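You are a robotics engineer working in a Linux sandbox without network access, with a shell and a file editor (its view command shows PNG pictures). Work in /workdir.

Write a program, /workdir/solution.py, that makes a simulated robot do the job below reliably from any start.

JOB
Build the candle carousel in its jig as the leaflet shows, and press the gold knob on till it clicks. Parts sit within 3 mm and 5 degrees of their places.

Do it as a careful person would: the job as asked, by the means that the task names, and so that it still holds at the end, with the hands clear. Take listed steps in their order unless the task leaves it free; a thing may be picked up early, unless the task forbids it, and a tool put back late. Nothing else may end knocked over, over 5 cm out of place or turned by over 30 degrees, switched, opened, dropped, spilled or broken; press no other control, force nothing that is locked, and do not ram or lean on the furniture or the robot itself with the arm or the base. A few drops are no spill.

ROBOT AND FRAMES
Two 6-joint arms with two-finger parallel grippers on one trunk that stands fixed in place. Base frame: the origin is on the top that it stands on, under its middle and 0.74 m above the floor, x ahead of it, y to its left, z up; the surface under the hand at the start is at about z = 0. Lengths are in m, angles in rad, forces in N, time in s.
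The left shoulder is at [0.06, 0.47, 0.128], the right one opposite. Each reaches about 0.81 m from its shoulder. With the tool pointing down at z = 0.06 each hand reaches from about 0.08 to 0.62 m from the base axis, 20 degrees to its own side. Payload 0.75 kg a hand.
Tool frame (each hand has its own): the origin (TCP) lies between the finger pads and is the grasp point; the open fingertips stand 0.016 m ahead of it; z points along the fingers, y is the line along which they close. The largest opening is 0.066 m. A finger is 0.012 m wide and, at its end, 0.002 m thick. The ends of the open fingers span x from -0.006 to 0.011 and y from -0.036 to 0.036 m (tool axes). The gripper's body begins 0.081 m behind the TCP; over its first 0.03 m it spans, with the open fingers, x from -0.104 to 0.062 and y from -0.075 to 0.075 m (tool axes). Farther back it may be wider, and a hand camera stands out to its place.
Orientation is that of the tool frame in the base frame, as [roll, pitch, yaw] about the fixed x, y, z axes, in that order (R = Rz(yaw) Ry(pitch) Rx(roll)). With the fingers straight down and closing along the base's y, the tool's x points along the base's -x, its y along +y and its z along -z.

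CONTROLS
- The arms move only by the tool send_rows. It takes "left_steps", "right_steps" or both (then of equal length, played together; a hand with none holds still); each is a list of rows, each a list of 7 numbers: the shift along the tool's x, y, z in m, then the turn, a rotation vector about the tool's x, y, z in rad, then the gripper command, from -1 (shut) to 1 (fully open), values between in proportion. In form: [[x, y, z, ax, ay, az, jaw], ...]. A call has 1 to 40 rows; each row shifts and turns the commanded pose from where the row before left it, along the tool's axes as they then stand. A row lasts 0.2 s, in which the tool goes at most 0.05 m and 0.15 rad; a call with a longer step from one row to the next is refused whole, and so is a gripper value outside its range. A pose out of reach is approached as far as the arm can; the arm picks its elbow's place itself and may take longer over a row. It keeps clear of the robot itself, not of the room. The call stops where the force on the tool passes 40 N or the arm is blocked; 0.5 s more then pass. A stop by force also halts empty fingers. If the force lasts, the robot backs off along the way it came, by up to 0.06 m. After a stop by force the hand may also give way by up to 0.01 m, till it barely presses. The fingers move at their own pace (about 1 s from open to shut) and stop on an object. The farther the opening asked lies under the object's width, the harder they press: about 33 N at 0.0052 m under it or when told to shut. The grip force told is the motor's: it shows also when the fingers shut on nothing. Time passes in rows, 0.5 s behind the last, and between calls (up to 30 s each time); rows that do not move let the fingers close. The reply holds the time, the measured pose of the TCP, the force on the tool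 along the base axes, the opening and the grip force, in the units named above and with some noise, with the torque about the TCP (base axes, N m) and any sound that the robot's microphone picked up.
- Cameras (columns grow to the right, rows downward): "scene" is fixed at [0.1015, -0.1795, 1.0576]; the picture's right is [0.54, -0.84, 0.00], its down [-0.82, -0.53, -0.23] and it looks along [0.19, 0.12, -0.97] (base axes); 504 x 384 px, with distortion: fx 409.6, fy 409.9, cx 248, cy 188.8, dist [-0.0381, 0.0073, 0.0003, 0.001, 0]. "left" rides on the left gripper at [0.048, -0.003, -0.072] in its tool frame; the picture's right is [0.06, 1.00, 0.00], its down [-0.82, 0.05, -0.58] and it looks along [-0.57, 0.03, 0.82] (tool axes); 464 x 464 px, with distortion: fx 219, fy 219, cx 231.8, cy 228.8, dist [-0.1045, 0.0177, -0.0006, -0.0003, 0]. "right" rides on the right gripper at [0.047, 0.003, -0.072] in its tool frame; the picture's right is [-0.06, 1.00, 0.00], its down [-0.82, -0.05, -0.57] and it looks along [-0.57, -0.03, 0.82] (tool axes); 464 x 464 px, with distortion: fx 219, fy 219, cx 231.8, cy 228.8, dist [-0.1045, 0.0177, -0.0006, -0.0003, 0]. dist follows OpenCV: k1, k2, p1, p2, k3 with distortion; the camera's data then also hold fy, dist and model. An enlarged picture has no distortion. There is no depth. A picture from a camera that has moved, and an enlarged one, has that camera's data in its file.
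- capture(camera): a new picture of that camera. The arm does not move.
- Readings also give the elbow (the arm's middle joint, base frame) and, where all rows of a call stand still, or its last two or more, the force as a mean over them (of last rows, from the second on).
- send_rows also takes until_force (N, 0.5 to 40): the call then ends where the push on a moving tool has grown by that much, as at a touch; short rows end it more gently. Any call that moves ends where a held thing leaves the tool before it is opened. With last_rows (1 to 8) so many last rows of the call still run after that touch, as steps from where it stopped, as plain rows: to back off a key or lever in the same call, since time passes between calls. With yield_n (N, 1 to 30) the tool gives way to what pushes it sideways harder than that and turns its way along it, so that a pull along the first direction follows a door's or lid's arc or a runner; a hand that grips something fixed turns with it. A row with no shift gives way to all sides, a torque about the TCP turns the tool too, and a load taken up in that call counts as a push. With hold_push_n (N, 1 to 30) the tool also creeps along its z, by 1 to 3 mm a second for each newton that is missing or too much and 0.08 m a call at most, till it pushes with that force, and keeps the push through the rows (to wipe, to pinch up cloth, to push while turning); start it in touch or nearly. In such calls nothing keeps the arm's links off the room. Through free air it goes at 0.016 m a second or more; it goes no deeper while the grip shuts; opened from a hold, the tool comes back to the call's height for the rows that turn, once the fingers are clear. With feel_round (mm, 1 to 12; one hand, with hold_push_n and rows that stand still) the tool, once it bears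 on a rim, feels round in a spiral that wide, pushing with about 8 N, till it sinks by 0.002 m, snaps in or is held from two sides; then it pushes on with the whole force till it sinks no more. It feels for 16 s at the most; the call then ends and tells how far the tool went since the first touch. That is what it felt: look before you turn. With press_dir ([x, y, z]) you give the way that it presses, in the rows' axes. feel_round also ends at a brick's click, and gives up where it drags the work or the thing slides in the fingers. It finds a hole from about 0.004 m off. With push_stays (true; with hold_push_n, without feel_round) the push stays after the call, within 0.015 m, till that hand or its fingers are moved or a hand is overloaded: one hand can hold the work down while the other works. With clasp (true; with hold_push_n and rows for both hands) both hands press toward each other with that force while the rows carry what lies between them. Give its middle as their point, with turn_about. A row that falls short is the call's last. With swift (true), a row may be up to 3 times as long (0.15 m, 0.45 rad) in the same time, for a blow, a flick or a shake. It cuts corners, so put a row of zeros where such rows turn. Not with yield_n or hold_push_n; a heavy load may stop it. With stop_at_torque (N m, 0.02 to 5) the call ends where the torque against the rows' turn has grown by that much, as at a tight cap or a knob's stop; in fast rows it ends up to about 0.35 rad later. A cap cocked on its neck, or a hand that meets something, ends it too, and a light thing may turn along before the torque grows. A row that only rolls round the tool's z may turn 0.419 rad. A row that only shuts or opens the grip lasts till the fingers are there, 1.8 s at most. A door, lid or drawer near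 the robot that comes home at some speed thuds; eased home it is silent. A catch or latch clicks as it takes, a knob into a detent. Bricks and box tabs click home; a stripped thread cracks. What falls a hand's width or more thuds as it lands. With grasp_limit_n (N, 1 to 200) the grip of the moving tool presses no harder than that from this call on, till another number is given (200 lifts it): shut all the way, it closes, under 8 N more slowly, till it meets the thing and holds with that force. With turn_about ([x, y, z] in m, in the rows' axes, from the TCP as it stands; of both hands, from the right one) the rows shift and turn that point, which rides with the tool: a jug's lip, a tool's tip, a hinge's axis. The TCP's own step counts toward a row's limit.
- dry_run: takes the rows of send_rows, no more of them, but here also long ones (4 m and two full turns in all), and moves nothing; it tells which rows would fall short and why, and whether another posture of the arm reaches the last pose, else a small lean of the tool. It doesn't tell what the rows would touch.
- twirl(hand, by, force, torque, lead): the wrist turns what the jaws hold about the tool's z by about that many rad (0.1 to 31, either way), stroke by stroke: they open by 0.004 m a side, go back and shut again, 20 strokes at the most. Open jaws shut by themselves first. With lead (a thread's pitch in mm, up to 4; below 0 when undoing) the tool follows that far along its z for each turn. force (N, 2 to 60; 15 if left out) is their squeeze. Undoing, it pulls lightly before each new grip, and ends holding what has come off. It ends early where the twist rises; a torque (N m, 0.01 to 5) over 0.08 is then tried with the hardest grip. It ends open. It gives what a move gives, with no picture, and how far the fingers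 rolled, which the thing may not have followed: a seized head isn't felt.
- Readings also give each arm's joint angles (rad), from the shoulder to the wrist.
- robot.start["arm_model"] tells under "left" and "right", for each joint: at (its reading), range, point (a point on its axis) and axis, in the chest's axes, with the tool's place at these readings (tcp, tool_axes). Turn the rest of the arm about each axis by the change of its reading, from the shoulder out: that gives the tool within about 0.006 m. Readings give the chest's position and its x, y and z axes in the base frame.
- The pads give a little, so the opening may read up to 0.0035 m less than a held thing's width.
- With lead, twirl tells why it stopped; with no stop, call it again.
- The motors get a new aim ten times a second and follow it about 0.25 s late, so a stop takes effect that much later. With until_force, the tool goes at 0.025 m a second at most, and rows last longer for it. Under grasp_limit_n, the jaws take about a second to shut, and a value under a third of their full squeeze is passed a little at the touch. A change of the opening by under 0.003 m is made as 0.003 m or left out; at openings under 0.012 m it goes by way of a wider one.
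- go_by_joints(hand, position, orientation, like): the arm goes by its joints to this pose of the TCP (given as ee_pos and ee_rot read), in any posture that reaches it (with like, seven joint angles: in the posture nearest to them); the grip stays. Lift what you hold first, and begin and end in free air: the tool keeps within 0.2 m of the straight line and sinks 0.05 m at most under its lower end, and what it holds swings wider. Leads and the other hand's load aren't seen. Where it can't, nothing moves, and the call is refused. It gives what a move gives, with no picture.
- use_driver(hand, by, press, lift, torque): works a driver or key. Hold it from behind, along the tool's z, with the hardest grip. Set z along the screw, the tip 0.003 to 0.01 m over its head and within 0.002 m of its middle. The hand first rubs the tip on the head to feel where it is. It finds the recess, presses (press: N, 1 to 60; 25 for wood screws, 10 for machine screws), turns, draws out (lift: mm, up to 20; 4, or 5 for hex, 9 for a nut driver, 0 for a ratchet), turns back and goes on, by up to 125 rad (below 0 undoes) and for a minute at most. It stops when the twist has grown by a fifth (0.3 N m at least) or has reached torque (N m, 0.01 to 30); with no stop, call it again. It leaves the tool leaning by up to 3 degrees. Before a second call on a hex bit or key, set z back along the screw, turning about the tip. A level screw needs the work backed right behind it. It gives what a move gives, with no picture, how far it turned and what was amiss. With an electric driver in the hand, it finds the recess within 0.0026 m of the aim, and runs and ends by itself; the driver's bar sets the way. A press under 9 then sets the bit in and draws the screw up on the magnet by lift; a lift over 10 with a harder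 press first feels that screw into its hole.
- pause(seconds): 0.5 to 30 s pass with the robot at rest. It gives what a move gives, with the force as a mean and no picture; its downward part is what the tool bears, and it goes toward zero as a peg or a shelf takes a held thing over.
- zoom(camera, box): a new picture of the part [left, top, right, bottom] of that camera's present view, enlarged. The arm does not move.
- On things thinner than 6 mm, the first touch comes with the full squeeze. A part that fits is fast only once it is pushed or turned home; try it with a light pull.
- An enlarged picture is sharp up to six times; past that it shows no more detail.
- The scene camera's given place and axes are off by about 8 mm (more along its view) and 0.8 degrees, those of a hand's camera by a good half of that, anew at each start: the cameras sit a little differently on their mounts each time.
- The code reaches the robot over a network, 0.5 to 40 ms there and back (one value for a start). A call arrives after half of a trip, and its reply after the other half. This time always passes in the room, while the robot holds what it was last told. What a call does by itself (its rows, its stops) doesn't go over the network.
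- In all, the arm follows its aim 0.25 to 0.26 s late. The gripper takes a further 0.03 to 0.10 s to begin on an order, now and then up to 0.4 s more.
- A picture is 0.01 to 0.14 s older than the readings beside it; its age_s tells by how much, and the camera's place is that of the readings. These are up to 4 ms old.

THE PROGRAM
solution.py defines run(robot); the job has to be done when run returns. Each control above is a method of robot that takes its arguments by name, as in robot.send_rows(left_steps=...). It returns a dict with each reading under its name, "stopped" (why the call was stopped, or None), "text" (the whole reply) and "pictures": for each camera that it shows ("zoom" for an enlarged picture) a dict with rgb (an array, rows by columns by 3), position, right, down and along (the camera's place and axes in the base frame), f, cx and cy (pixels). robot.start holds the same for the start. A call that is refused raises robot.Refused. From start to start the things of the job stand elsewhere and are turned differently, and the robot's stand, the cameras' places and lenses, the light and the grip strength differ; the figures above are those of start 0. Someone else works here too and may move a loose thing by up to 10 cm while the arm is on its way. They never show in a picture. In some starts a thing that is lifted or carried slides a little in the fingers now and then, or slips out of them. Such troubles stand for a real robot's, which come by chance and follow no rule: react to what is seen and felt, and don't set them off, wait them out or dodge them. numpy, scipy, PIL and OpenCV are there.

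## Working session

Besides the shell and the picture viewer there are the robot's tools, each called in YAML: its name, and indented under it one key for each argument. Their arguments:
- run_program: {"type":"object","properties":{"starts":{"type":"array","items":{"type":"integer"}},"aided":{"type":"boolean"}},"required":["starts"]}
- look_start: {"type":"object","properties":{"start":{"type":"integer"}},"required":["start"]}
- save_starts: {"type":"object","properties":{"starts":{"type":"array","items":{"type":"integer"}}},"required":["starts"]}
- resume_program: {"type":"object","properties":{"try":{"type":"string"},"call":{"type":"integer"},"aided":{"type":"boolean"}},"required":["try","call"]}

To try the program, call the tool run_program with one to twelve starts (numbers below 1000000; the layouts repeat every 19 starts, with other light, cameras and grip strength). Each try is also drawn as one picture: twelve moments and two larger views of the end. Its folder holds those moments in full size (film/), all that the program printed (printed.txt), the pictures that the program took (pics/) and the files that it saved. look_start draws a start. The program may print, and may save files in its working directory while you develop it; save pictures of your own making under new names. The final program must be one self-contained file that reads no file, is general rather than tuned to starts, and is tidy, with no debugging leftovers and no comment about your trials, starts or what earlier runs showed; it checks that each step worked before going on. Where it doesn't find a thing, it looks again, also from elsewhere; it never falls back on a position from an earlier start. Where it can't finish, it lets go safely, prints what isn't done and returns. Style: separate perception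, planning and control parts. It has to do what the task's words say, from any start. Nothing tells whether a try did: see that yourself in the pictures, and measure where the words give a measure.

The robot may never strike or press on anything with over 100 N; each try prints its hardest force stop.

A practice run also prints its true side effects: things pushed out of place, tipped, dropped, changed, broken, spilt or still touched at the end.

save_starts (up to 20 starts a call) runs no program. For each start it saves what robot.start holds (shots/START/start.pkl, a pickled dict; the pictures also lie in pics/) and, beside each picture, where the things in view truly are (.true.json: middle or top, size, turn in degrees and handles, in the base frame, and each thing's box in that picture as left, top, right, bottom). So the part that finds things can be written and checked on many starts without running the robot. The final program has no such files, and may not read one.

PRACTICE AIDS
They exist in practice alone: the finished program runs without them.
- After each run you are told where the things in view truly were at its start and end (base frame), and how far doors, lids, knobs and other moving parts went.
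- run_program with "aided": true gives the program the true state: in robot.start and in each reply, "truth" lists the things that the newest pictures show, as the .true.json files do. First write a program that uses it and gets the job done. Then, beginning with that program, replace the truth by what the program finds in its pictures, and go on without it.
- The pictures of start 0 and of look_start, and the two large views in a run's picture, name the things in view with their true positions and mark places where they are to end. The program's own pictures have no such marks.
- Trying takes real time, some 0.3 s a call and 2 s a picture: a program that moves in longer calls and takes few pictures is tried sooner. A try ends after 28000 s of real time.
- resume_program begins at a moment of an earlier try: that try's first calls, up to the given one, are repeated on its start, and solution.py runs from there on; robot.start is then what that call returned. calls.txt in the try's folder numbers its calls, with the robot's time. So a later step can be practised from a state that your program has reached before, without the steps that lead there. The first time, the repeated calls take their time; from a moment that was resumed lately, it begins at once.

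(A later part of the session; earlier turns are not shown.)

View /workdir/out/m.png

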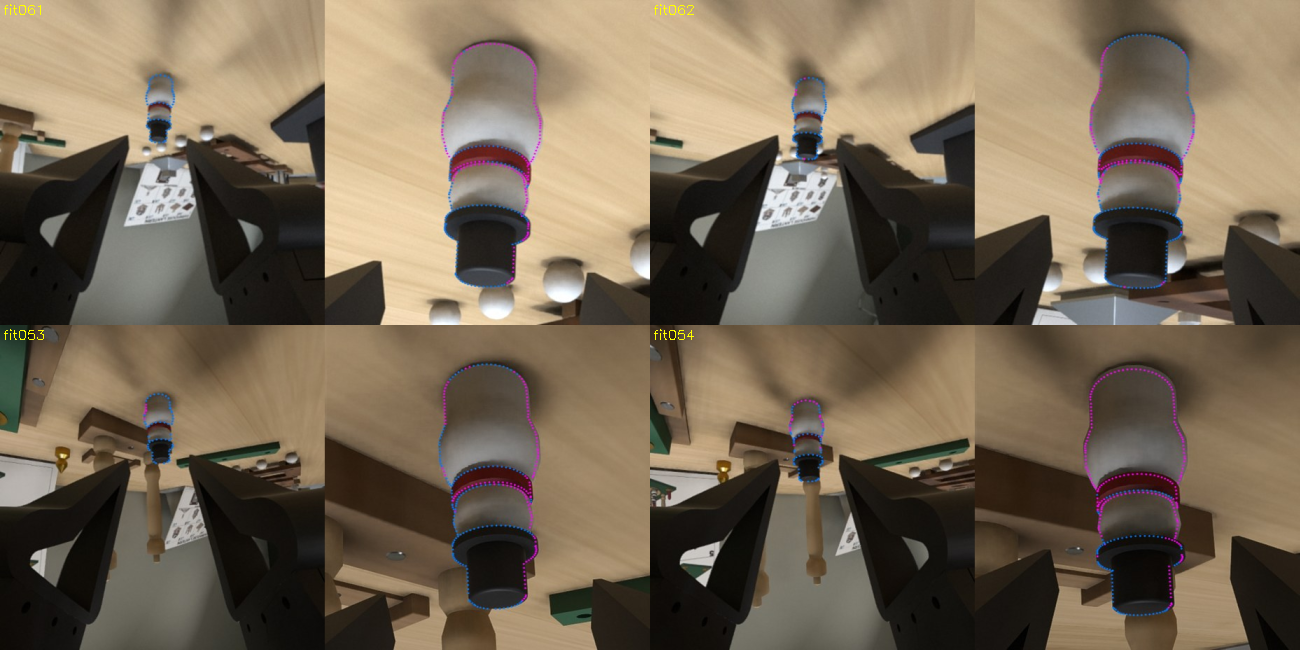

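```bash
cd /workdir && ls -la . src dev && wc -l src/*.py && cat src/a_head.py src/b_geom.py src/c_kit.py
```

```text
.:
total 132
drwxr-xr-x  9 agent agent  4096 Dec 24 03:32 .
drwxr-xr-x 22 root  root   4096 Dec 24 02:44 ..
drwxr-xr-x  3 agent agent  4096 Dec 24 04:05 dev
drwxr-xr-x  2 agent agent  4096 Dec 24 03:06 out
drwxr-xr-x  2 agent agent  4096 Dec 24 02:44 pics
drwxr-xr-x 25 agent agent  4096 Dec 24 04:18 runs
drwxr-xr-x 21 agent agent  4096 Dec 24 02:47 shots
-rw-r--r--  1 agent agent 91841 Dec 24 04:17 solution.py
drwxr-xr-x  2 agent agent  4096 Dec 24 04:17 src
drwxr-xr-x  3 agent agent  4096 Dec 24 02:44 start0

dev:
total 200
drwxr-xr-x 3 agent agent  4096 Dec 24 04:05 .
drwxr-xr-x 9 agent agent  4096 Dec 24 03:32 ..
drwxr-xr-x 2 agent agent  4096 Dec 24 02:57 __pycache__
-rw-r--r-- 1 agent agent   268 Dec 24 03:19 build.py
-rw-r--r-- 1 agent agent  3265 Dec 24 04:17 dbg.py
-rw-r--r-- 1 agent agent   274 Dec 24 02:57 dump.py
-rw-r--r-- 1 agent agent  3422 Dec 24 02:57 kin0.py
-rw-r--r-- 1 agent agent 47073 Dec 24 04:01 layouts.pkl
-rw-r--r-- 1 agent agent   123 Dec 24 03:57 lg.sh
-rw-r--r-- 1 agent agent   639 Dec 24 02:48 mont.py
-rw-r--r-- 1 agent agent   418 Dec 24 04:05 s2.py
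-rw-r--r-- 1 agent agent   820 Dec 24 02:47 sheet.py
-rw-r--r-- 1 agent agent  4710 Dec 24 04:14 sim.py
-rw-r--r-- 1 agent agent   562 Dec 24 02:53 t1.py
-rw-r--r-- 1 agent agent   654 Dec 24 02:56 t2.py
-rw-r--r-- 1 agent agent  1687 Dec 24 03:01 t3.py
-rw-r--r-- 1 agent agent   585 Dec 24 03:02 t4.py
-rw-r--r-- 1 agent agent  1631 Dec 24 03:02 t5.py
-rw-r--r-- 1 agent agent  1247 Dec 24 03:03 t6.py
-rw-r--r-- 1 agent agent   687 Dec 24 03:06 t7.py
-rw-r--r-- 1 agent agent   886 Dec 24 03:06 t8.py
-rw-r--r-- 1 agent agent  3830 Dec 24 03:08 t9.py
-rw-r--r-- 1 agent agent  4984 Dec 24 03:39 tools.py
-rw-r--r-- 1 agent agent   252 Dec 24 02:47 tr.py
-rw-r--r-- 1 agent agent  1104 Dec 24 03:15 u1.py
-rw-r--r-- 1 agent agent  2098 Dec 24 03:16 u2.py
-rw-r--r-- 1 agent agent   240 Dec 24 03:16 u3.py
-rw-r--r-- 1 agent agent  1476 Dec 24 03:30 u4.py
-rw-r--r-- 1 agent agent  2828 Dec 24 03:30 u5.py
-rw-r--r-- 1 agent agent   615 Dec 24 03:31 u6.py
-rw-r--r-- 1 agent agent   625 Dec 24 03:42 v1.py
-rw-r--r-- 1 agent agent   421 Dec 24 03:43 v2.py
-rw-r--r-- 1 agent agent   572 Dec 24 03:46 v3.py
-rw-r--r-- 1 agent agent   586 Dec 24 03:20 x1.py
-rw-r--r-- 1 agent agent  1214 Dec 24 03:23 x2.py
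-rw-r--r-- 1 agent agent   633 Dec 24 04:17 x3.py
-rw-r--r-- 1 agent agent  1251 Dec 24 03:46 x4.py

src:
total 120
drwxr-xr-x 2 agent agent  4096 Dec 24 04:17 .
drwxr-xr-x 9 agent agent  4096 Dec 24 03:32 ..
-rw-r--r-- 1 agent agent   635 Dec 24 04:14 a_head.py
-rw-r--r-- 1 agent agent 10871 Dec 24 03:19 b_geom.py
-rw-r--r-- 1 agent agent  6869 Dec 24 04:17 c_kit.py
-rw-r--r-- 1 agent agent 15980 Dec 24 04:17 d_vision.py
-rw-r--r-- 1 agent agent  7522 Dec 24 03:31 e_arm.py
-rw-r--r-- 1 agent agent  6444 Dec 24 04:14 f_plan.py
-rw-r--r-- 1 agent agent  9838 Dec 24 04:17 f_seats.py
-rw-r--r-- 1 agent agent  9488 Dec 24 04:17 g_hand.py
-rw-r--r-- 1 agent agent  9002 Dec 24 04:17 h_bench.py
-rw-r--r-- 1 agent agent    71 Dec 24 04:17 i_scout.py
-rw-r--r-- 1 agent agent  9620 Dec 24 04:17 j_fit.py
-rw-r--r-- 1 agent agent  1579 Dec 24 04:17 k_job.py
   21 src/a_head.py
  252 src/b_geom.py
  124 src/c_kit.py
  314 src/d_vision.py
  151 src/e_arm.py
  131 src/f_plan.py
  202 src/f_seats.py
  202 src/g_hand.py
  178 src/h_bench.py
    3 src/i_scout.py
  183 src/j_fit.py
   35 src/k_job.py
 1796 total
"""Builds the candle carousel in its jig with two arms.

Geometry    rigid transforms, solids and the shapes of the kit
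Perception  fits those shapes to the edges in the camera pictures
Planning    arm kinematics, clearances, grasps and paths
Control     moves the soft arms and learns how they differ from their readings
Assembly    the steps of the leaflet, each one checked before the next
"""
import collections
import copy
import functools
import itertools

import cv2
import numpy as np
from scipy.spatial import ConvexHull
from scipy.spatial.transform import Rotation

MM = 1e-3
DEG = np.pi / 180
UP = np.array([0.0, 0.0, 1.0])
# ======================================================================================
# Geometry
# ======================================================================================

def frame(rot=None, pos=(0, 0, 0)):
    out = np.eye(4)
    if rot is not None:
        out[:3, :3] = rot
    out[:3, 3] = pos
    return out


def inverse(pose):
    return frame(pose[:3, :3].T, -pose[:3, :3].T @ pose[:3, 3])


def apply(pose, points):
    return np.asarray(points) @ pose[:3, :3].T + pose[:3, 3]


def turn(vector):
    return Rotation.from_rotvec(vector).as_matrix()


def turn_vector(rot):
    return Rotation.from_matrix(rot).as_rotvec()


def about(axis, angle):
    """Rotation matrices about coordinate axis 0, 1 or 2, for one angle or an array."""
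    angle = np.asarray(angle, float)
    out = np.zeros(angle.shape + (3, 3))
    i, j = (axis + 1) % 3, (axis + 2) % 3
    out[..., axis, axis] = 1
    out[..., i, i] = out[..., j, j] = np.cos(angle)
    out[..., j, i] = np.sin(angle)
    out[..., i, j] = -np.sin(angle)
    return out


def norm(vector):
    return np.linalg.norm(vector, axis=-1)


def unit(vector):
    return vector / np.maximum(norm(vector), 1e-12)[..., None]


def wrap(angle, period=2 * np.pi):
    return (angle + period / 2) % period - period / 2


def standing(x, y, z=0.0, yaw=0.0):
    return frame(about(2, yaw), (x, y, z))


def shifted(pose, shift):
    return frame(pose[:3, :3], pose[:3, 3] + shift)


def nudged(pose, twist):
    """The pose shifted and turned about its own origin, both along the outer axes."""
    return frame(turn(twist[3:]) @ pose[:3, :3], pose[:3, 3] + twist[:3])


def twist_between(start, end):
    rot = end[..., :3, :3] @ np.swapaxes(start[..., :3, :3], -1, -2)
    return np.concatenate([end[..., :3, 3] - start[..., :3, 3], turn_vector(rot)], -1)


def yaw_of(pose):
    return np.arctan2(pose[1, 0], pose[0, 0])


def lean_of(pose):
    return np.arccos(np.clip(pose[2, 2], -1, 1))


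def swing(start, end):
    """The smallest rotation that takes one unit vector to another."""
    axis = np.cross(start, end)
    return turn(unit(axis) * np.arctan2(norm(axis), start @ end))


# How each surface looks: log brightness, red against green, red and green against blue.
PAINTS = {"table": (0.0, 0.22, 0.42), "wood": (-0.1, 0.24, 0.55), "walnut": (-0.6, 0.33, 0.45),
          "green": (-0.7, -0.45, 0.0), "gold": (-0.3, 0.33, 1.5), "red": (-0.9, 1.2, 0.5),
          "white": (0.1, 0.05, 0.05), "black": (-1.7, 0.05, 0.05), "hole": (-2.0, -0.2, 0.1),
          "steel": (-0.1, 0.03, 0.03), "hand": (-2.0, 0.1, 0.1)}
PAINT = {name: index for index, name in enumerate(PAINTS)}


class Lathe:
    """A solid of revolution about a vertical axis. The profile rows are radius and height
    in mm; they run outward along the underside, up, and inward over the top. A third entry
    names the paint from there on."""

    def __init__(self, profile, at=(0, 0), traced=True):
        self.at = np.array([at[0], at[1], 0.0]) * MM
        self.rz = np.array([row[:2] for row in profile], float) * MM
        names = itertools.accumulate((row[2:] for row in profile[:-1]), lambda old, new: new or old)
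        self.paint = np.array([PAINT[name[0]] for name in names])
        self.step = np.diff(self.rz, axis=0)
        self.normal = unit(self.step[:, ::-1] * (1, -1))
        self.traced = traced

    def edges(self, eye, spacing):
        """Points and tangents along the outline and the creases, as seen from the eye."""
        eye = eye - self.at
        reach, bearing = np.hypot(eye[0], eye[1]), np.arctan2(eye[1], eye[0])
        rz, tangent_rz, angle, around = [], [], [], []
        for k, (step, (nr, nz)) in enumerate(zip(self.step, self.normal)):
            r, z = self.rz[k]
            if abs(nr * r - nz * (eye[2] - z)) < abs(nr) * reach:
                side = np.arccos((nr * r - nz * (eye[2] - z)) / (nr * reach))
                count = int(norm(step) / spacing + 0.8)
                along = self.rz[k] + np.outer((np.arange(count) + 0.5) / max(count, 1), step)
                rz.append(np.vstack([along, along]))
                angle.append(np.repeat([side, -side], count))
                tangent_rz.append(np.tile(step, (2 * count, 1)))
                around.append(np.zeros(2 * count))
            r, z = self.rz[k + 1]
            if r < 0.4 * MM:
                continue
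            pair = self.normal[k:k + 2]
            count = max(8, int(2 * np.pi * r / spacing))
            ring = (np.arange(count) + 0.5) * 2 * np.pi / count
            facing = np.outer(pair[:, 0], reach * np.cos(ring) - r) + pair[:, 1:] * (eye[2] - z) > 0
            sharp = len(pair) == 1 or pair[0] @ pair[1] < 0.6 or self.paint[k] != self.paint[k + 1]
            ring = ring[facing.any(0) if sharp else facing[0] != facing[1]]
            rz.append(np.tile((r, z), (len(ring), 1)))
            angle.append(ring)
            tangent_rz.append(np.zeros((len(ring), 2)))
            around.append(np.ones(len(ring)))
        rz, tangent_rz, around = np.vstack(rz), np.vstack(tangent_rz), np.concatenate(around)
        angle = np.concatenate(angle) + bearing
        c, s = np.cos(angle), np.sin(angle)
        points = np.c_[rz[:, 0] * c, rz[:, 0] * s, rz[:, 1]] + self.at
        tangents = np.c_[tangent_rz[:, 0] * c - around * s, tangent_rz[:, 0] * s + around * c, tangent_rz[:, 1]]
        return points, unit(tangents)

    def cast(self, eye, rays):
        """Distance along each unit ray to the solid, and the paint and normal met there."""
        depth, paint, normal = np.full(len(rays), np.inf), np.zeros(len(rays), int), np.zeros_like(rays)
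        eye = eye - self.at
        flat = np.maximum(norm(rays[:, :2]), 1e-9)
        near = np.abs(eye[0] * rays[:, 1] - eye[1] * rays[:, 0]) / flat < self.rz[:, 0].max() + 1e-5
        if near.any():
            d = rays[near]
            dz = np.where(np.abs(d[:, 2:]) < 1e-4, 1e-4, d[:, 2:])
            t0, dt = (self.rz[:-1, 1] - eye[2]) / dz, self.step[:, 1] / dz
            dd, de = flat[near, None] ** 2, d[:, :2] @ eye[:2, None]
            r0, dr = self.rz[:-1, 0], self.step[:, 0]
            a = dd * dt * dt - dr * dr
            b = (dd * t0 + de) * dt - r0 * dr
            c = (dd * t0 + 2 * de) * t0 + eye[:2] @ eye[:2] - r0 * r0
            root = np.sqrt(np.maximum(b * b - a * c, 0))
            a = np.where(np.abs(a) < 1e-18, 1e-18, a)
            best = np.full(t0.shape, np.inf)
            for u in ((-b - root) / a, (-b + root) / a):
                t = t0 + u * dt
                best = np.where((root > 0) & (u >= 0) & (u <= 1) & (t > 0) & (t < best), t, best)
            piece = best.argmin(1)
            depth[near], paint[near] = best.min(1), self.paint[piece]
            outward = unit(eye[:2] + d[:, :2] * np.minimum(depth[near], 9)[:, None])
            normal[near] = np.c_[outward * self.normal[piece, :1], self.normal[piece, 1]]
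        return depth, paint, normal


class Block:
    """The convex solid spanned by corners given in mm."""

    def __init__(self, corners, paint, traced=True):
        self.corners = np.array(corners, float) * MM
        hull = ConvexHull(self.corners)
        alike = hull.equations[:, :3] @ hull.equations[:, :3].T > 0.9999
        self.planes = hull.equations[np.unique(alike.argmax(1))]
        self.paint, self.traced = PAINT[paint], traced
        self.ribs = []
        for i, (face, others) in enumerate(zip(hull.simplices, hull.neighbors)):
            for k, j in enumerate(others):
                if i < j and not alike[i, j]:
                    self.ribs.append((*self.corners[np.delete(face, k)], hull.equations[[i, j]]))

    def edges(self, eye, spacing):
        points, tangents = [np.zeros((0, 3))], [np.zeros((0, 3))]
        for start, end, planes in self.ribs:
            facing = planes[:, :3] @ eye + planes[:, 3] > 0
            if facing[0] != facing[1] or (facing[0] and planes[0, :3] @ planes[1, :3] < 0.6):
                count = int(norm(end - start) / spacing + 0.5)
                points.append(start + np.outer((np.arange(count) + 0.5) / max(count, 1), end - start))
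                tangents.append(np.tile(unit(end - start), (count, 1)))
        return np.vstack(points), np.vstack(tangents)

    def cast(self, eye, rays):
        slope = rays @ self.planes[:, :3].T
        t = -(self.planes[:, :3] @ eye + self.planes[:, 3]) / np.where(np.abs(slope) < 1e-12, 1e-12, slope)
        entries = np.where(slope < 0, t, -np.inf)
        enter, leave = entries.max(1), np.where(slope >= 0, t, np.inf).min(1)
        depth = np.where((enter < leave) & (enter > 0), enter, np.inf)
        return depth, np.full(len(rays), self.paint), self.planes[entries.argmax(1), :3]


def box(x, y, z, paint, traced=True):
    return Block(list(itertools.product(x, y, z)), paint, traced)


def spot(at, radius, height, paint):
    """A round mark on a level face: a hole or the head of a screw."""
    return Lathe([(radius, height, paint), (radius, height + 0.02), (0, height + 0.02)], at)


def wedge(near, far, paint, traced=True):
    """The solid between two level rectangles, each given as its x range, y range and height."""
    return Block([(x, y, z) for xs, ys, z in (near, far) for x in xs for y in ys], paint, traced)


class Bulk:
    """The room a thing takes up, as six-sided blocks and as balls (x, y, z, radius). The edges
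    of the blocks are among the balls, with no radius."""

    def __init__(self, blocks=(), balls=(), pitch=0.03):
        points = [np.linspace(a, b, int(norm(b - a) / pitch) + 2) for block in blocks for a, b, _ in block.ribs]
        points = np.unique(np.vstack(points + [np.zeros((0, 3))]).round(6), axis=0)
        self.balls = np.vstack([np.pad(points, ((0, 0), (0, 1))), np.reshape(balls, (-1, 4))])
        self.planes = np.array([block.planes for block in blocks]).reshape(-1, 6, 4)

    @staticmethod
    def of(pieces):
        """The union of (bulk, pose) pairs."""
        out = Bulk()
        for bulk, pose in pieces:
            out.balls = np.vstack([out.balls, np.c_[apply(pose, bulk.balls[:, :3]), bulk.balls[:, 3]]])
            out.planes = np.vstack([out.planes, bulk.planes @ inverse(pose)])
        return out


def rod(radius, foot, top):
    """Balls that fill an upright cylinder given in mm."""
    inset = min(0.6 * radius, (top - foot) / 2)
    heights = np.linspace(foot + inset, top - inset, int((top - foot) / max(radius, 5)) + 1)
    return [np.array([0, 0, z, radius]) * MM for z in heights]


def post(radius, foot, top):
    return [box((-radius, radius), (-radius, radius), (foot, top), "wood")]


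def disc(radius, foot, top):
    """Four blocks that make up an octagon."""
    corners = box((-radius, radius), (-0.414 * radius, 0.414 * radius), (foot, top), "wood").corners / MM
    return [Block(corners @ about(2, k * 45 * DEG), "wood") for k in range(4)]
# ======================================================================================
# Geometry: the kit and the hands (mm)
# ======================================================================================

BASE_TOP, WASHER_TOP, PIN_TOP = 22.0, 26.2, 44.5
CUP_PLACES, CUP_FLOOR, CUP_RIM = list(itertools.product((-62, 62), repeat=2)), 24.0, 36.3
PILLAR_PLACES, PILLAR_FOOT, PILLAR_HEAD, PILLAR_TOP = [(0, -70), (0, 70)], 12.0, 139.0, 151.0
RING_PLACES = [(31 * np.cos(a), 31 * np.sin(a)) for a in np.arange(3) * 120 * DEG]
DISC_TOP, RING_RIM, SHAFT_TOP, SPINDLE_TOP = 7.7, 13.7, 141.0, 177.0
HUB_TOP = 26.0


class Kind:
    """A sort of thing: its look, the room it takes up standing and carried, and how it is
    gripped (height of the pads' middle, width there, and the tool's tilts, best first). Its
    feet are the points that have to meet its seat."""

    def __init__(self, name, solids, bulk, load=None, grip=0.0, width=0.0, tilts=(), period=0.0, feet=(0,)):
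        self.name, self.solids, self.bulk, self.load = name, solids, bulk, load or bulk
        self.grip, self.width, self.tilts = grip * MM, width * MM, np.array(tilts) * DEG
        self.period, self.feet = period * DEG, np.outer(feet, (MM, 0, 0))
        self.height = (self.load.balls[:, 2] + self.load.balls[:, 3]).max()
        self.centre = self.height / 2 * UP
        self.radius = norm(self.load.balls[:, :2]).max()
        self.size = 1.1 * np.hypot(self.radius, self.height / 2)


BASE = Kind(
    "base",
    [box((-85, 85), (-85, 85), (4, BASE_TOP), "green"),
     Lathe([(11.1, BASE_TOP, "gold"), (11.1, WASHER_TOP), (3.8, WASHER_TOP), (3.8, 43), (2.3, PIN_TOP), (0, PIN_TOP)]),
     *[Lathe([(16, BASE_TOP, "gold"), (16, 23.5), (10.4, 23.5), (10.4, CUP_RIM), (7.6, CUP_RIM), (7.6, CUP_FLOOR),
              (0, CUP_FLOOR)], at) for at in CUP_PLACES],
     *[spot(at, 5.1, BASE_TOP, "hole") for at in PILLAR_PLACES],
     box((-97, 97), (-97, 97), (0, 4), "walnut", traced=False),
     *[box(*sides, (4, 12), "walnut", traced=False)
       for across in ((86, 97), (-97, -86)) for sides in ((across, (-30, 30)), ((-30, 30), across))]],
    Bulk([box((-85, 85), (-85, 85), (0, BASE_TOP), "green"), box((-97, 97), (-97, 97), (0, 12), "walnut")],
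         [np.array([x, y, 27, 12]) * MM for x, y in CUP_PLACES] + rod(4, BASE_TOP, PIN_TOP), pitch=0.06),
    period=180)

TURNTABLE = Kind(
    "turntable",
    [Lathe([(0, 0, "wood"), (47, 0), (47, DISC_TOP), (9, DISC_TOP), (9, 22), (4, 28), (4, SHAFT_TOP),
            (2.4, SHAFT_TOP, "gold"), (2.4, 174.8), (1.6, 176.4), (0, SPINDLE_TOP)]),
     *[Lathe([(13, DISC_TOP, "wood"), (14.45, DISC_TOP), (14.45, RING_RIM), (11.35, RING_RIM), (11.35, DISC_TOP),
              (10, DISC_TOP)], at) for at in RING_PLACES]],
    Bulk(disc(47, 0, RING_RIM), rod(9, 8, 28) + rod(4, 28, SHAFT_TOP) + rod(2.6, SHAFT_TOP, SPINDLE_TOP), pitch=0.1),
    Bulk(disc(47, 0, RING_RIM) + post(4, RING_RIM, SPINDLE_TOP)),
    grip=130, width=8, tilts=(45, 55, 35, 62), period=120)

SNOWMAN = Kind(
    "snowman",
    [Lathe([(0, 0, "white"), (10.8, 0), (10.8, 8.8), (12.5, 14), (12.55, 18), (11.35, 22), (8.8, 26.4, "red"),
            (9.9, 26.4), (9.9, 30.4), (8.9, 30.4, "white"), (9.8, 35), (9, 38), (7.3, 41.5, "black"), (10.3, 41.5),
            (10.3, 43.6), (7, 43.6), (7, 55), (6, 56), (0, 56)])],
    Bulk([], rod(12.6, 0, 27) + rod(10.3, 27, 44) + rod(7.5, 44, 56)),
    Bulk(post(11.5, 0, 44) + post(7, 44, 56)),
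    grip=41, width=20, tilts=(45, 38, 52, 30, 20))

CANDLE = Kind(
    "candle",
    [Lathe([(0, 0, "red"), (7.3, 0), (7.3, 53.3), (2.95, 61.7), (0, 61.7)])],
    Bulk([], rod(7.5, 0, 58) + rod(3, 58, 66)), Bulk(post(7, 0, 66)),
    grip=46, width=14.6, tilts=(35, 42, 28, 20, 50, 13))

PILLAR = Kind(
    "pillar",
    [Lathe([(0, 0, "wood"), (4.7, 0), (4.7, PILLAR_FOOT), (11.2, PILLAR_FOOT), (11.2, 22), (8.3, 27.6), (11.3, 38),
            (7.6, 50.6), (8.7, 70), (9.3, 95), (9, 115), (7, 121.3), (11.2, 127.7), (11.2, PILLAR_HEAD),
            (4.06, PILLAR_HEAD), (4.06, 150), (3.1, PILLAR_TOP), (0, PILLAR_TOP)])],
    Bulk([], rod(11.4, PILLAR_FOOT, PILLAR_HEAD) + rod(4.2, PILLAR_HEAD, PILLAR_TOP)),
    Bulk(post(4.5, 0, PILLAR_FOOT) + post(10.5, PILLAR_FOOT, PILLAR_HEAD) + post(4, PILLAR_HEAD, PILLAR_TOP)),
    grip=134, width=22.4, tilts=(42, 35, 50, 28, 20, 57))

BAR = Kind(
    "bar",
    [box((-86, 86), (-13, 13), (0, 12), "green"), *[spot((x, 0), 5, 12, "hole") for x in (-70, 0, 70)]],
    Bulk([box((-86, 86), (-13, 13), (0, 12), "green")]),
    grip=12, width=26, tilts=(20, 27, 12, 33, 4), period=180, feet=(-35, 0, 35))

FAN = Kind(
    "fan",
    [Lathe([(0, 0, "red"), (15.9, 0), (15.9, 24.65), (14.55, HUB_TOP), (2.6, HUB_TOP, "hole"), (0, HUB_TOP)]),
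     Lathe([(15.9, 8, "wood"), (82, 8), (82, 12), (15.9, 14)], traced=False)],
    Bulk(disc(80, 2, 15) + post(14, 0, HUB_TOP)),
    grip=26.5, width=31.8, tilts=(20, 27, 12, 33, 4))

KNOB = Kind(
    "knob",
    [Lathe([(0, 0, "gold"), (10, 0), (10, 11.4), (4.9, 17.3), (7.8, 21), (8, 24), (6.2, 28), (1, 36), (0, 36)])],
    Bulk([], rod(10.5, 0, 14) + rod(8, 14, 36)), Bulk(post(9.5, 0, 36)),
    grip=12, width=20, tilts=(20, 27, 12, 33, 4))

# The stretch of a rack around one of the parts that stand in it.
RACK = Kind("rack", [box((-33, 33), (-17, 17), (0, 20), "walnut")], Bulk([box((-33, 33), (-18, 18), (0, 21), "walnut")]))

LEAFLET = Kind("leaflet", [Block([(x + d, y, z) for x, z in ((-96, 0), (80, 262)) for y in (-210, 210) for d in (0, 2)], "white")],
               Bulk([wedge(((-97, 97), (-210, 210), 0), ((78, 97), (-210, 210), 265), "white")]), period=360)

PAD = np.array([3.0, 0.0, 8.0]) * MM    # the middle of the pads in the tool frame
PALM = [box((-27, 27), (-76, 76), (-100, -70), "hand", False), box((27, 62), (-14, 14), (-96, -70), "hand", False),
        box((-118, -37), (-25, 25), (-138, -94), "hand", False), box((-37, 20), (-34, 34), (-220, -100), "hand", False)]
FOREARM_BLOCK = box((-30, 325), (-33, 33), (-28, 28), "hand", False)
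FOREARM_BULK = Bulk([FOREARM_BLOCK], pitch=0.06)
TURRET = Bulk([box((-85, 85), (-85, 85), (-128, 45), "hand")], pitch=0.06)
POLE = Bulk([box((-55, 55), (-55, 55), (0, 40), "hand"), box((-28, 28), (-28, 28), (0, 800), "hand")], pitch=0.04)


@functools.cache
def fingers(opening):
    """The solids of both fingers for an opening in mm."""
    solids = []
    for side in (1, -1):
        tip, middle, root = (((x0, x1), side * (opening / 2 + np.array([y0, y1])), z) for x0, x1, y0, y1, z in
                             ((-1.2, 8.8, -0.13, 1.53, 15.3), (-10.9, 14, 2.6, 14.1, -12), (-27, 27, 5, 29, -52)))
        solids += [wedge(tip, middle, "hand"), wedge(middle, root, "hand", False),
                   box(root[0], root[1], (-70, -52), "hand", False)]
    return solids


@functools.cache
def hand_bulk(opening):
    return Bulk(fingers(opening) + PALM, pitch=0.045)
```

```bash
cd /workdir && cat src/d_vision.py
```

```text
# ======================================================================================
# Perception
# ======================================================================================

TABLE = ((0.0, 0.72), (-0.62, 0.62))    # the part of the table that the arms work over
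SHADE = 0.35    # weight of brightness against colour
LOOKS = np.array(list(PAINTS.values())) * (SHADE, 1, 1)


class Body:
    """Solids with a pose. A fit leaves its support (the share of its edges that the pictures
    bear out) and its spread (the covariance of its pose)."""

    def __init__(self, solids, pose):
        self.solids, self.pose = solids, pose
        self.support, self.spread = 0.0, None


class Part(Body):
    def __init__(self, kind, pose, seat=None):
        super().__init__(kind.solids, pose)
        self.kind, self.seat = kind, seat

    def point(self, height):
        return apply(self.pose, height * UP)


def doubt(shift, turning):
    """Six standard deviations of a pose, from mm and degrees."""
    return np.r_[np.broadcast_to(shift, 3) * MM, np.broadcast_to(turning, 3) * DEG]


def resting_doubt(part):
    """How a loose part's pose may be off: racks and the bar's rest lift and tip their parts."""
    if part.kind is BAR:
        return doubt((12, 12, 4), (4, 4, 8))
    if part.kind in (CANDLE, PILLAR):
        return doubt((12, 12, 2), 1.5)
    return doubt((12, 12, 1), (0.4, 0.4, 8))


class View:
    """One picture. Its lens is a body, which several views from one place can share; the
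    riders are bodies that hide things in this view alone."""

    def __init__(self, picture, lens, riders=()):
        self.lens, self.riders = lens, list(riders)
        self.rgb = np.asarray(picture["rgb"], np.float32)
        self.size = np.array(self.rgb.shape[1::-1])
        self.focal = np.array([picture["f"], picture.get("fy", picture["f"])], float)
        self.centre = np.array([picture["cx"], picture["cy"]], float)
        self.dist = np.asarray(picture.get("dist", np.zeros(5)), float)
        self.cache = {}

    def project(self, points):
        """Pixels and depths of points of the room."""
        local = apply(inverse(self.lens.pose), points)
        depth = local[..., 2]
        xy = np.clip(local[..., :2] / np.maximum(depth, 1e-4)[..., None], -2, 2)
        return self.distort(xy) * self.focal + self.centre, depth

    def distort(self, xy):
        k1, k2, p1, p2, _ = self.dist
        x, y = xy[..., 0], xy[..., 1]
        r2 = x * x + y * y
        gain = 1 + k1 * r2 + k2 * r2 * r2
        return np.stack([x * gain + 2 * p1 * x * y + p2 * (r2 + 2 * x * x),
                         y * gain + 2 * p2 * x * y + p1 * (r2 + 2 * y * y)], -1)

    def rays(self, pixels):
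        seen = (np.asarray(pixels, float) - self.centre) / self.focal
        xy = seen.copy()
        for _ in range(8 if self.dist.any() else 0):
            xy += seen - self.distort(xy)
        return unit(np.concatenate([xy, np.ones_like(xy[..., :1])], -1)) @ self.lens.pose[:3, :3].T

    @property
    def eye(self):
        return self.lens.pose[:3, 3]

    def on_level(self, pixels, height):
        """Where the pixels' rays meet a level plane."""
        rays = self.rays(pixels)
        return self.eye + rays * ((height - self.eye[2]) / np.minimum(rays[..., 2:], -1e-3))

    def inside(self, pixels, margin=0):
        return ((pixels >= margin) & (pixels <= self.size - 1 - margin)).all(-1)

    def looks(self, blur=0.8):
        """The picture in the terms of LOOKS, in which exposure and colour cast only add a constant."""
        if blur not in self.cache:
            log = np.log(cv2.GaussianBlur(self.rgb, (0, 0), blur) + 8)
            r, g, b = log[..., 0], log[..., 1], log[..., 2]
            self.cache[blur] = np.dstack([SHADE * (r + g) / 2, r - g, (r + g) / 2 - b]).astype(np.float32)
        return self.cache[blur]


def sample(image, pixels):
    pixels = pixels.astype(np.float32)
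    return cv2.remap(image, pixels[..., 0], pixels[..., 1], cv2.INTER_LINEAR, borderMode=cv2.BORDER_REPLICATE)


def cast(bodies, eye, rays):
    """Depth, paint, shade and body index of what each ray meets first; the table if nothing.
    The light comes from above, so a face is the darker the less it looks up."""
    depth = np.where(rays[:, 2] < 0, (eye[2] + 2 * MM) / np.maximum(-rays[:, 2], 1e-6), np.inf)
    paint, shade, owner = np.zeros(len(rays), int), np.zeros(len(rays)), np.full(len(rays), -1)
    for index, body in enumerate(bodies):
        local_eye, local_rays = apply(inverse(body.pose), eye), rays @ body.pose[:3, :3]
        for solid in body.solids:
            d, p, normal = solid.cast(local_eye, local_rays)
            nearer = d < depth
            depth[nearer], paint[nearer], owner[nearer] = d[nearer], p[nearer], index
            shade[nearer] = 0.5 * (normal[nearer] @ body.pose[2, :3] - 1)
    return depth, paint, shade, owner


class Trace:
    """The visible edges of one body in one view, and the change of colour expected across them."""

    def __init__(self, view, body, scene, pitch=5.0):
        self.view, self.body = view, body
        eye = apply(inverse(body.pose), view.eye)
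        spacing = pitch * max(norm(eye), 0.08) / view.focal[0]
        pieces = [solid.edges(eye, spacing) for solid in body.solids if solid.traced]
        self.points, self.tangents = (np.vstack(part) for part in zip(*pieces))
        self.update()
        self.keep(view.inside(self.pixels, 3) & (self.depth > 0.02))
        scene = [other for other in scene if other is not body] + [body] + view.riders
        offset = apply(body.pose, self.points) - view.eye
        self.keep(cast(scene, view.eye, unit(offset))[0] > norm(offset) - 0.3 * MM)
        count = len(self.points)
        sides = np.vstack([self.pixels + side * self.normals for side in (-2.0, -0.5, 0.5, 2.0)])
        paint, shade, owner = (part.reshape(4, count) for part in cast(scene, view.eye, view.rays(sides))[1:])
        looks = LOOKS[paint] + shade[..., None] * (SHADE, 0, 0)
        change = looks[3] - looks[0]
        self.plain = norm(change) < 0.1
        self.faint = self.plain | (norm(change[:, 1:]) < 0.17) & (norm(change) < 0.3)
        self.change = unit(np.where(self.faint[:, None], change * (1, 0, 0), change))
        clean = (norm(looks[0] - looks[1]) < 0.12) & (norm(looks[2] - looks[3]) < 0.12)
        self.keep(clean & (owner == scene.index(body)).any(0) & (looks[[0, 3], :, 0].max(0) > -1.5 * SHADE))

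    def keep(self, chosen):
        for name, value in vars(self).items():
            if isinstance(value, np.ndarray):
                setattr(self, name, value[chosen])

    def update(self):
        points = apply(self.body.pose, self.points)
        self.pixels, self.depth = self.view.project(points)
        along = self.view.project(points + 1e-4 * self.tangents @ self.body.pose[:3, :3].T)[0] - self.pixels
        self.normals = unit(along)[:, ::-1] * (1, -1)

    def worth(self):
        return np.where(self.plain, 0.2, np.where(self.faint, 0.6, 1.0))

    def response(self, slope):
        """How strongly slopes of the looks (edge, place, 3) agree with the expected change."""
        return np.where(self.plain[:, None], np.abs(slope[..., 0]), np.einsum("nsc,nc->ns", slope, self.change))

    def search(self, reach):
        """Finds each edge in the picture within reach pixels along its normal."""
        self.update()
        coarse = 2 if reach > 9 else 1
        steps = np.arange(-reach - coarse, reach + 1.01 * coarse, 0.5 * coarse)
        line = self.pixels[:, None] + steps[:, None] * self.normals[:, None]
        along = 1.2 * coarse * (self.normals[:, ::-1] * (1, -1))[:, None]
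        looks = sum(sample(self.view.looks(0.8 * coarse), line + side * along) for side in (-1, 0, 1)) / 3
        strength = self.response(looks[:, 3:-1] - looks[:, 1:-3])
        steps = steps[2:-2]
        peak = (strength >= np.roll(strength, 1, 1)) & (strength >= np.roll(strength, -1, 1))
        peak[:, [0, -1]] = False
        liking = np.where(peak, np.maximum(strength, 0) * np.exp(-(steps / reach) ** 2), 0)
        best = liking.argmax(1)
        rows = np.arange(len(best))
        strength = strength[rows, best] * (liking[rows, best] > 0)
        self.found = self.pixels + steps[best, None] * self.normals
        self.found += self.centre_on_edge()[:, None] * self.normals
        self.weight = np.clip(strength / np.where(self.faint, 0.02, 0.05) - 0.3, 0, 1) * self.view.inside(self.found, 2)
        self.weight *= self.worth() / np.where(self.faint, coarse ** 2, 1)

    def centre_on_edge(self):
        """The offset from the found places to where the colour is halfway across the edge."""
        steps = np.arange(-2.5, 2.51, 0.5)
        line = self.found[:, None] + steps[:, None] * self.normals[:, None]
        along = 1.2 * (self.normals[:, ::-1] * (1, -1))[:, None]
        colour = sum(sample(self.view.rgb, line + side * along) for side in (-1, 0, 1))
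        across = unit(colour[:, -3] - colour[:, 2])
        rise = np.maximum(np.einsum("nsc,nc->ns", np.diff(colour, axis=1), across), 0) ** 2
        middles = steps[1:] - 0.25
        rise *= np.exp(-(middles / 2.2) ** 4)
        return rise @ middles / (rise.sum(1) + 1e-6)

    def misses(self):
        """Distance in pixels from each edge to where it was found, and its slope per metre."""
        points = apply(self.body.pose, self.points)
        pixels = self.view.project(points)[0]
        slopes = [((self.view.project(points + 1e-5 * axis)[0] - pixels) * self.normals).sum(1) for axis in np.eye(3)]
        return ((self.found - pixels) * self.normals).sum(1), np.stack(slopes, 1) / 1e-5, points

    def met(self):
        """Which edges were found where they are expected."""
        return np.abs(self.misses()[0]) < np.clip(0.35 * MM / self.depth * self.view.focal[0], 1.3, 1.8)

    def agreement(self, shifts, blur):
        """For each shift in pixels, the share of the edges that the picture bears out."""
        key = ("slopes", blur)
        if key not in self.view.cache:
            looks = self.view.looks(blur)
            slopes = [cv2.Sobel(looks, cv2.CV_32F, dx, 1 - dx, scale=(blur + 0.6) / 8) for dx in (1, 0)]
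            self.view.cache[key] = np.pad(np.dstack(slopes), ((1, 1), (1, 1), (0, 0)))
        index = np.rint(self.pixels[:, None] + shifts).astype(int) + 1
        slopes = self.view.cache[key][np.clip(index[..., 1], 0, self.view.size[1] + 1),
                                      np.clip(index[..., 0], 0, self.view.size[0] + 1)]
        nx, ny = self.normals.T[:, :, None, None].astype(np.float32)
        across = self.response(slopes[..., :3] * nx + slopes[..., 3:] * ny)
        along = np.abs(self.response(slopes[..., 3:] * nx - slopes[..., :3] * ny))
        floor = np.where(self.faint, 0.008, 0.03)[:, None]
        merit = np.clip((across - along) / (np.abs(across) + along + floor), -0.3, 1)
        return self.worth() @ merit / max(self.worth().sum(), 1)


def slide(view, body, scene, reach):
    """The shift in pixels, up to reach, at which the body's edges fit best, and how well."""
    trace = Trace(view, body, scene, pitch=7.0)
    if len(trace.points) < 8:
        return np.zeros(2), 0.0
    trace.keep(np.linspace(0, len(trace.points) - 1, min(len(trace.points), 160)).astype(int))
    best, step = np.zeros(2), max(1.0, reach / 14)
    while True:
        span = np.arange(-np.ceil(reach / step), np.ceil(reach / step) + 0.1) * step
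        shifts = best + np.stack(np.meshgrid(span, span), -1).reshape(-1, 2)
        score = trace.agreement(shifts, max(1.0, round(step * 0.7)))
        best = shifts[score.argmax()]
        if step <= 1:
            return best, score.max()
        reach, step = 1.5 * step, max(1.0, step / 3)


def fit(views, scene, doubts, reaches, anchors=(), expected=None):
    """Moves the bodies and lenses that have doubts, from where they are expected, till their
    edges and those of the anchors lie on the edges in the pictures."""
    slot = {body: slice(6 * i, 6 * i + 6) for i, body in enumerate(doubts)}
    expected = {body: (expected or {}).get(body, body.pose) for body in doubts}
    shown = [body for body in [*doubts, *anchors] if body.solids]
    for reach in reaches:
        traces = [Trace(view, body, scene) for view in views for body in shown]
        traces = [trace for trace in traces if len(trace.points)]
        for trace in traces:
            trace.search(reach)
        for scale in (reach / 1.5, reach / 2.5, max(reach / 4, 0.6)):
            stiffness = np.diag(np.concatenate(list(doubts.values())) ** -2.0)
            pull = stiffness @ np.concatenate([twist_between(body.pose, expected[body]) for body in doubts])
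            for trace in traces:
                miss, slope, points = trace.misses()
                weight = trace.weight / (1 + (miss / scale) ** 2) ** 2 / np.clip(scale, 0.7, 3) ** 2
                rows = np.zeros((len(miss), len(pull)))
                for body, sign in ((trace.body, 1), (trace.view.lens, -1)):
                    if body in doubts:
                        rows[:, slot[body]] = sign * np.c_[slope, np.cross(points - body.pose[:3, 3], slope)]
                stiffness += rows.T @ (rows * weight[:, None])
                pull += rows.T @ (miss * weight)
            spread = np.linalg.inv(stiffness)
            for body in doubts:
                body.pose = nudged(body.pose, (spread @ pull)[slot[body]])
                body.spread = spread[slot[body], slot[body]]
    for body in [*doubts, *anchors]:
        own = [trace for trace in traces if body in (trace.body, trace.view.lens)]
        hits = sum(trace.weight @ trace.met() for trace in own)
        body.support = hits / (sum(trace.worth().sum() for trace in own) + 3)
    return traces


def on_table(view, height, pitch):
    """A grid of places over the table, what the view shows there, and where it shows anything."""
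    x, y = np.meshgrid(np.arange(*TABLE[0], pitch), np.arange(*TABLE[1], pitch))
    places = np.dstack([x, y, np.full(x.shape, height)])
    pixels, depth = view.project(places)
    return places, sample(view.looks(), pixels), view.inside(pixels) & (depth > 0.05)


def green_patch(view):
    """The middle of the largest green patch that is broad enough for the base; or None."""
    places, looks, seen = on_table(view, BASE_TOP * MM, 3 * MM)
    green = (seen & (looks[..., 1] < -0.1) & (looks[..., 0] > SHADE * 3.3)).astype(np.uint8)
    for operation, size in ((cv2.MORPH_CLOSE, 9), (cv2.MORPH_OPEN, 19)):
        green = cv2.morphologyEx(green, operation, cv2.getStructuringElement(cv2.MORPH_ELLIPSE, (size, size)))
    count, labels, stats, _ = cv2.connectedComponentsWithStats(green)
    if count < 2:
        return None
    return places[labels == 1 + stats[1:, cv2.CC_STAT_AREA].argmax()].mean(0) * (1, 1, 0)


def best_place(view, kind, poses, scene, reach):
    """Of the given poses, each slid over the table by up to reach metres, the one whose edges
    fit the view best; with its score."""
    found = []
    for pose in poses:
        middle = apply(pose, kind.centre)
        pixel, depth = view.project(middle)
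        shift, score = slide(view, Part(kind, pose), scene, reach / max(depth, 0.05) * view.focal[0])
        found.append((shifted(pose, view.on_level(pixel + shift, middle[2]) - middle), score))
    return max(found, key=lambda pair: pair[1])


def fit_base(view, middle):
    """Fits the view's lens, which may be far off, to a base that stands near the middle."""
    given, fits = view.lens.pose, []
    pose = best_place(view, BASE, [standing(*middle, yaw) for yaw in np.arange(0, 90, 9) * DEG], [], 0.04)[0]
    for quarter in (0, 1):
        base, view.lens = Part(BASE, pose @ standing(0, 0, 0, quarter * np.pi / 2)), Body([], given)
        fit([view], [base], {view.lens: doubt(20, 4)}, (14, 10, 6, 4, 3, 2), [base])
        fits.append((base, view.lens))
    return max(fits, key=lambda pair: pair[0].support)
```

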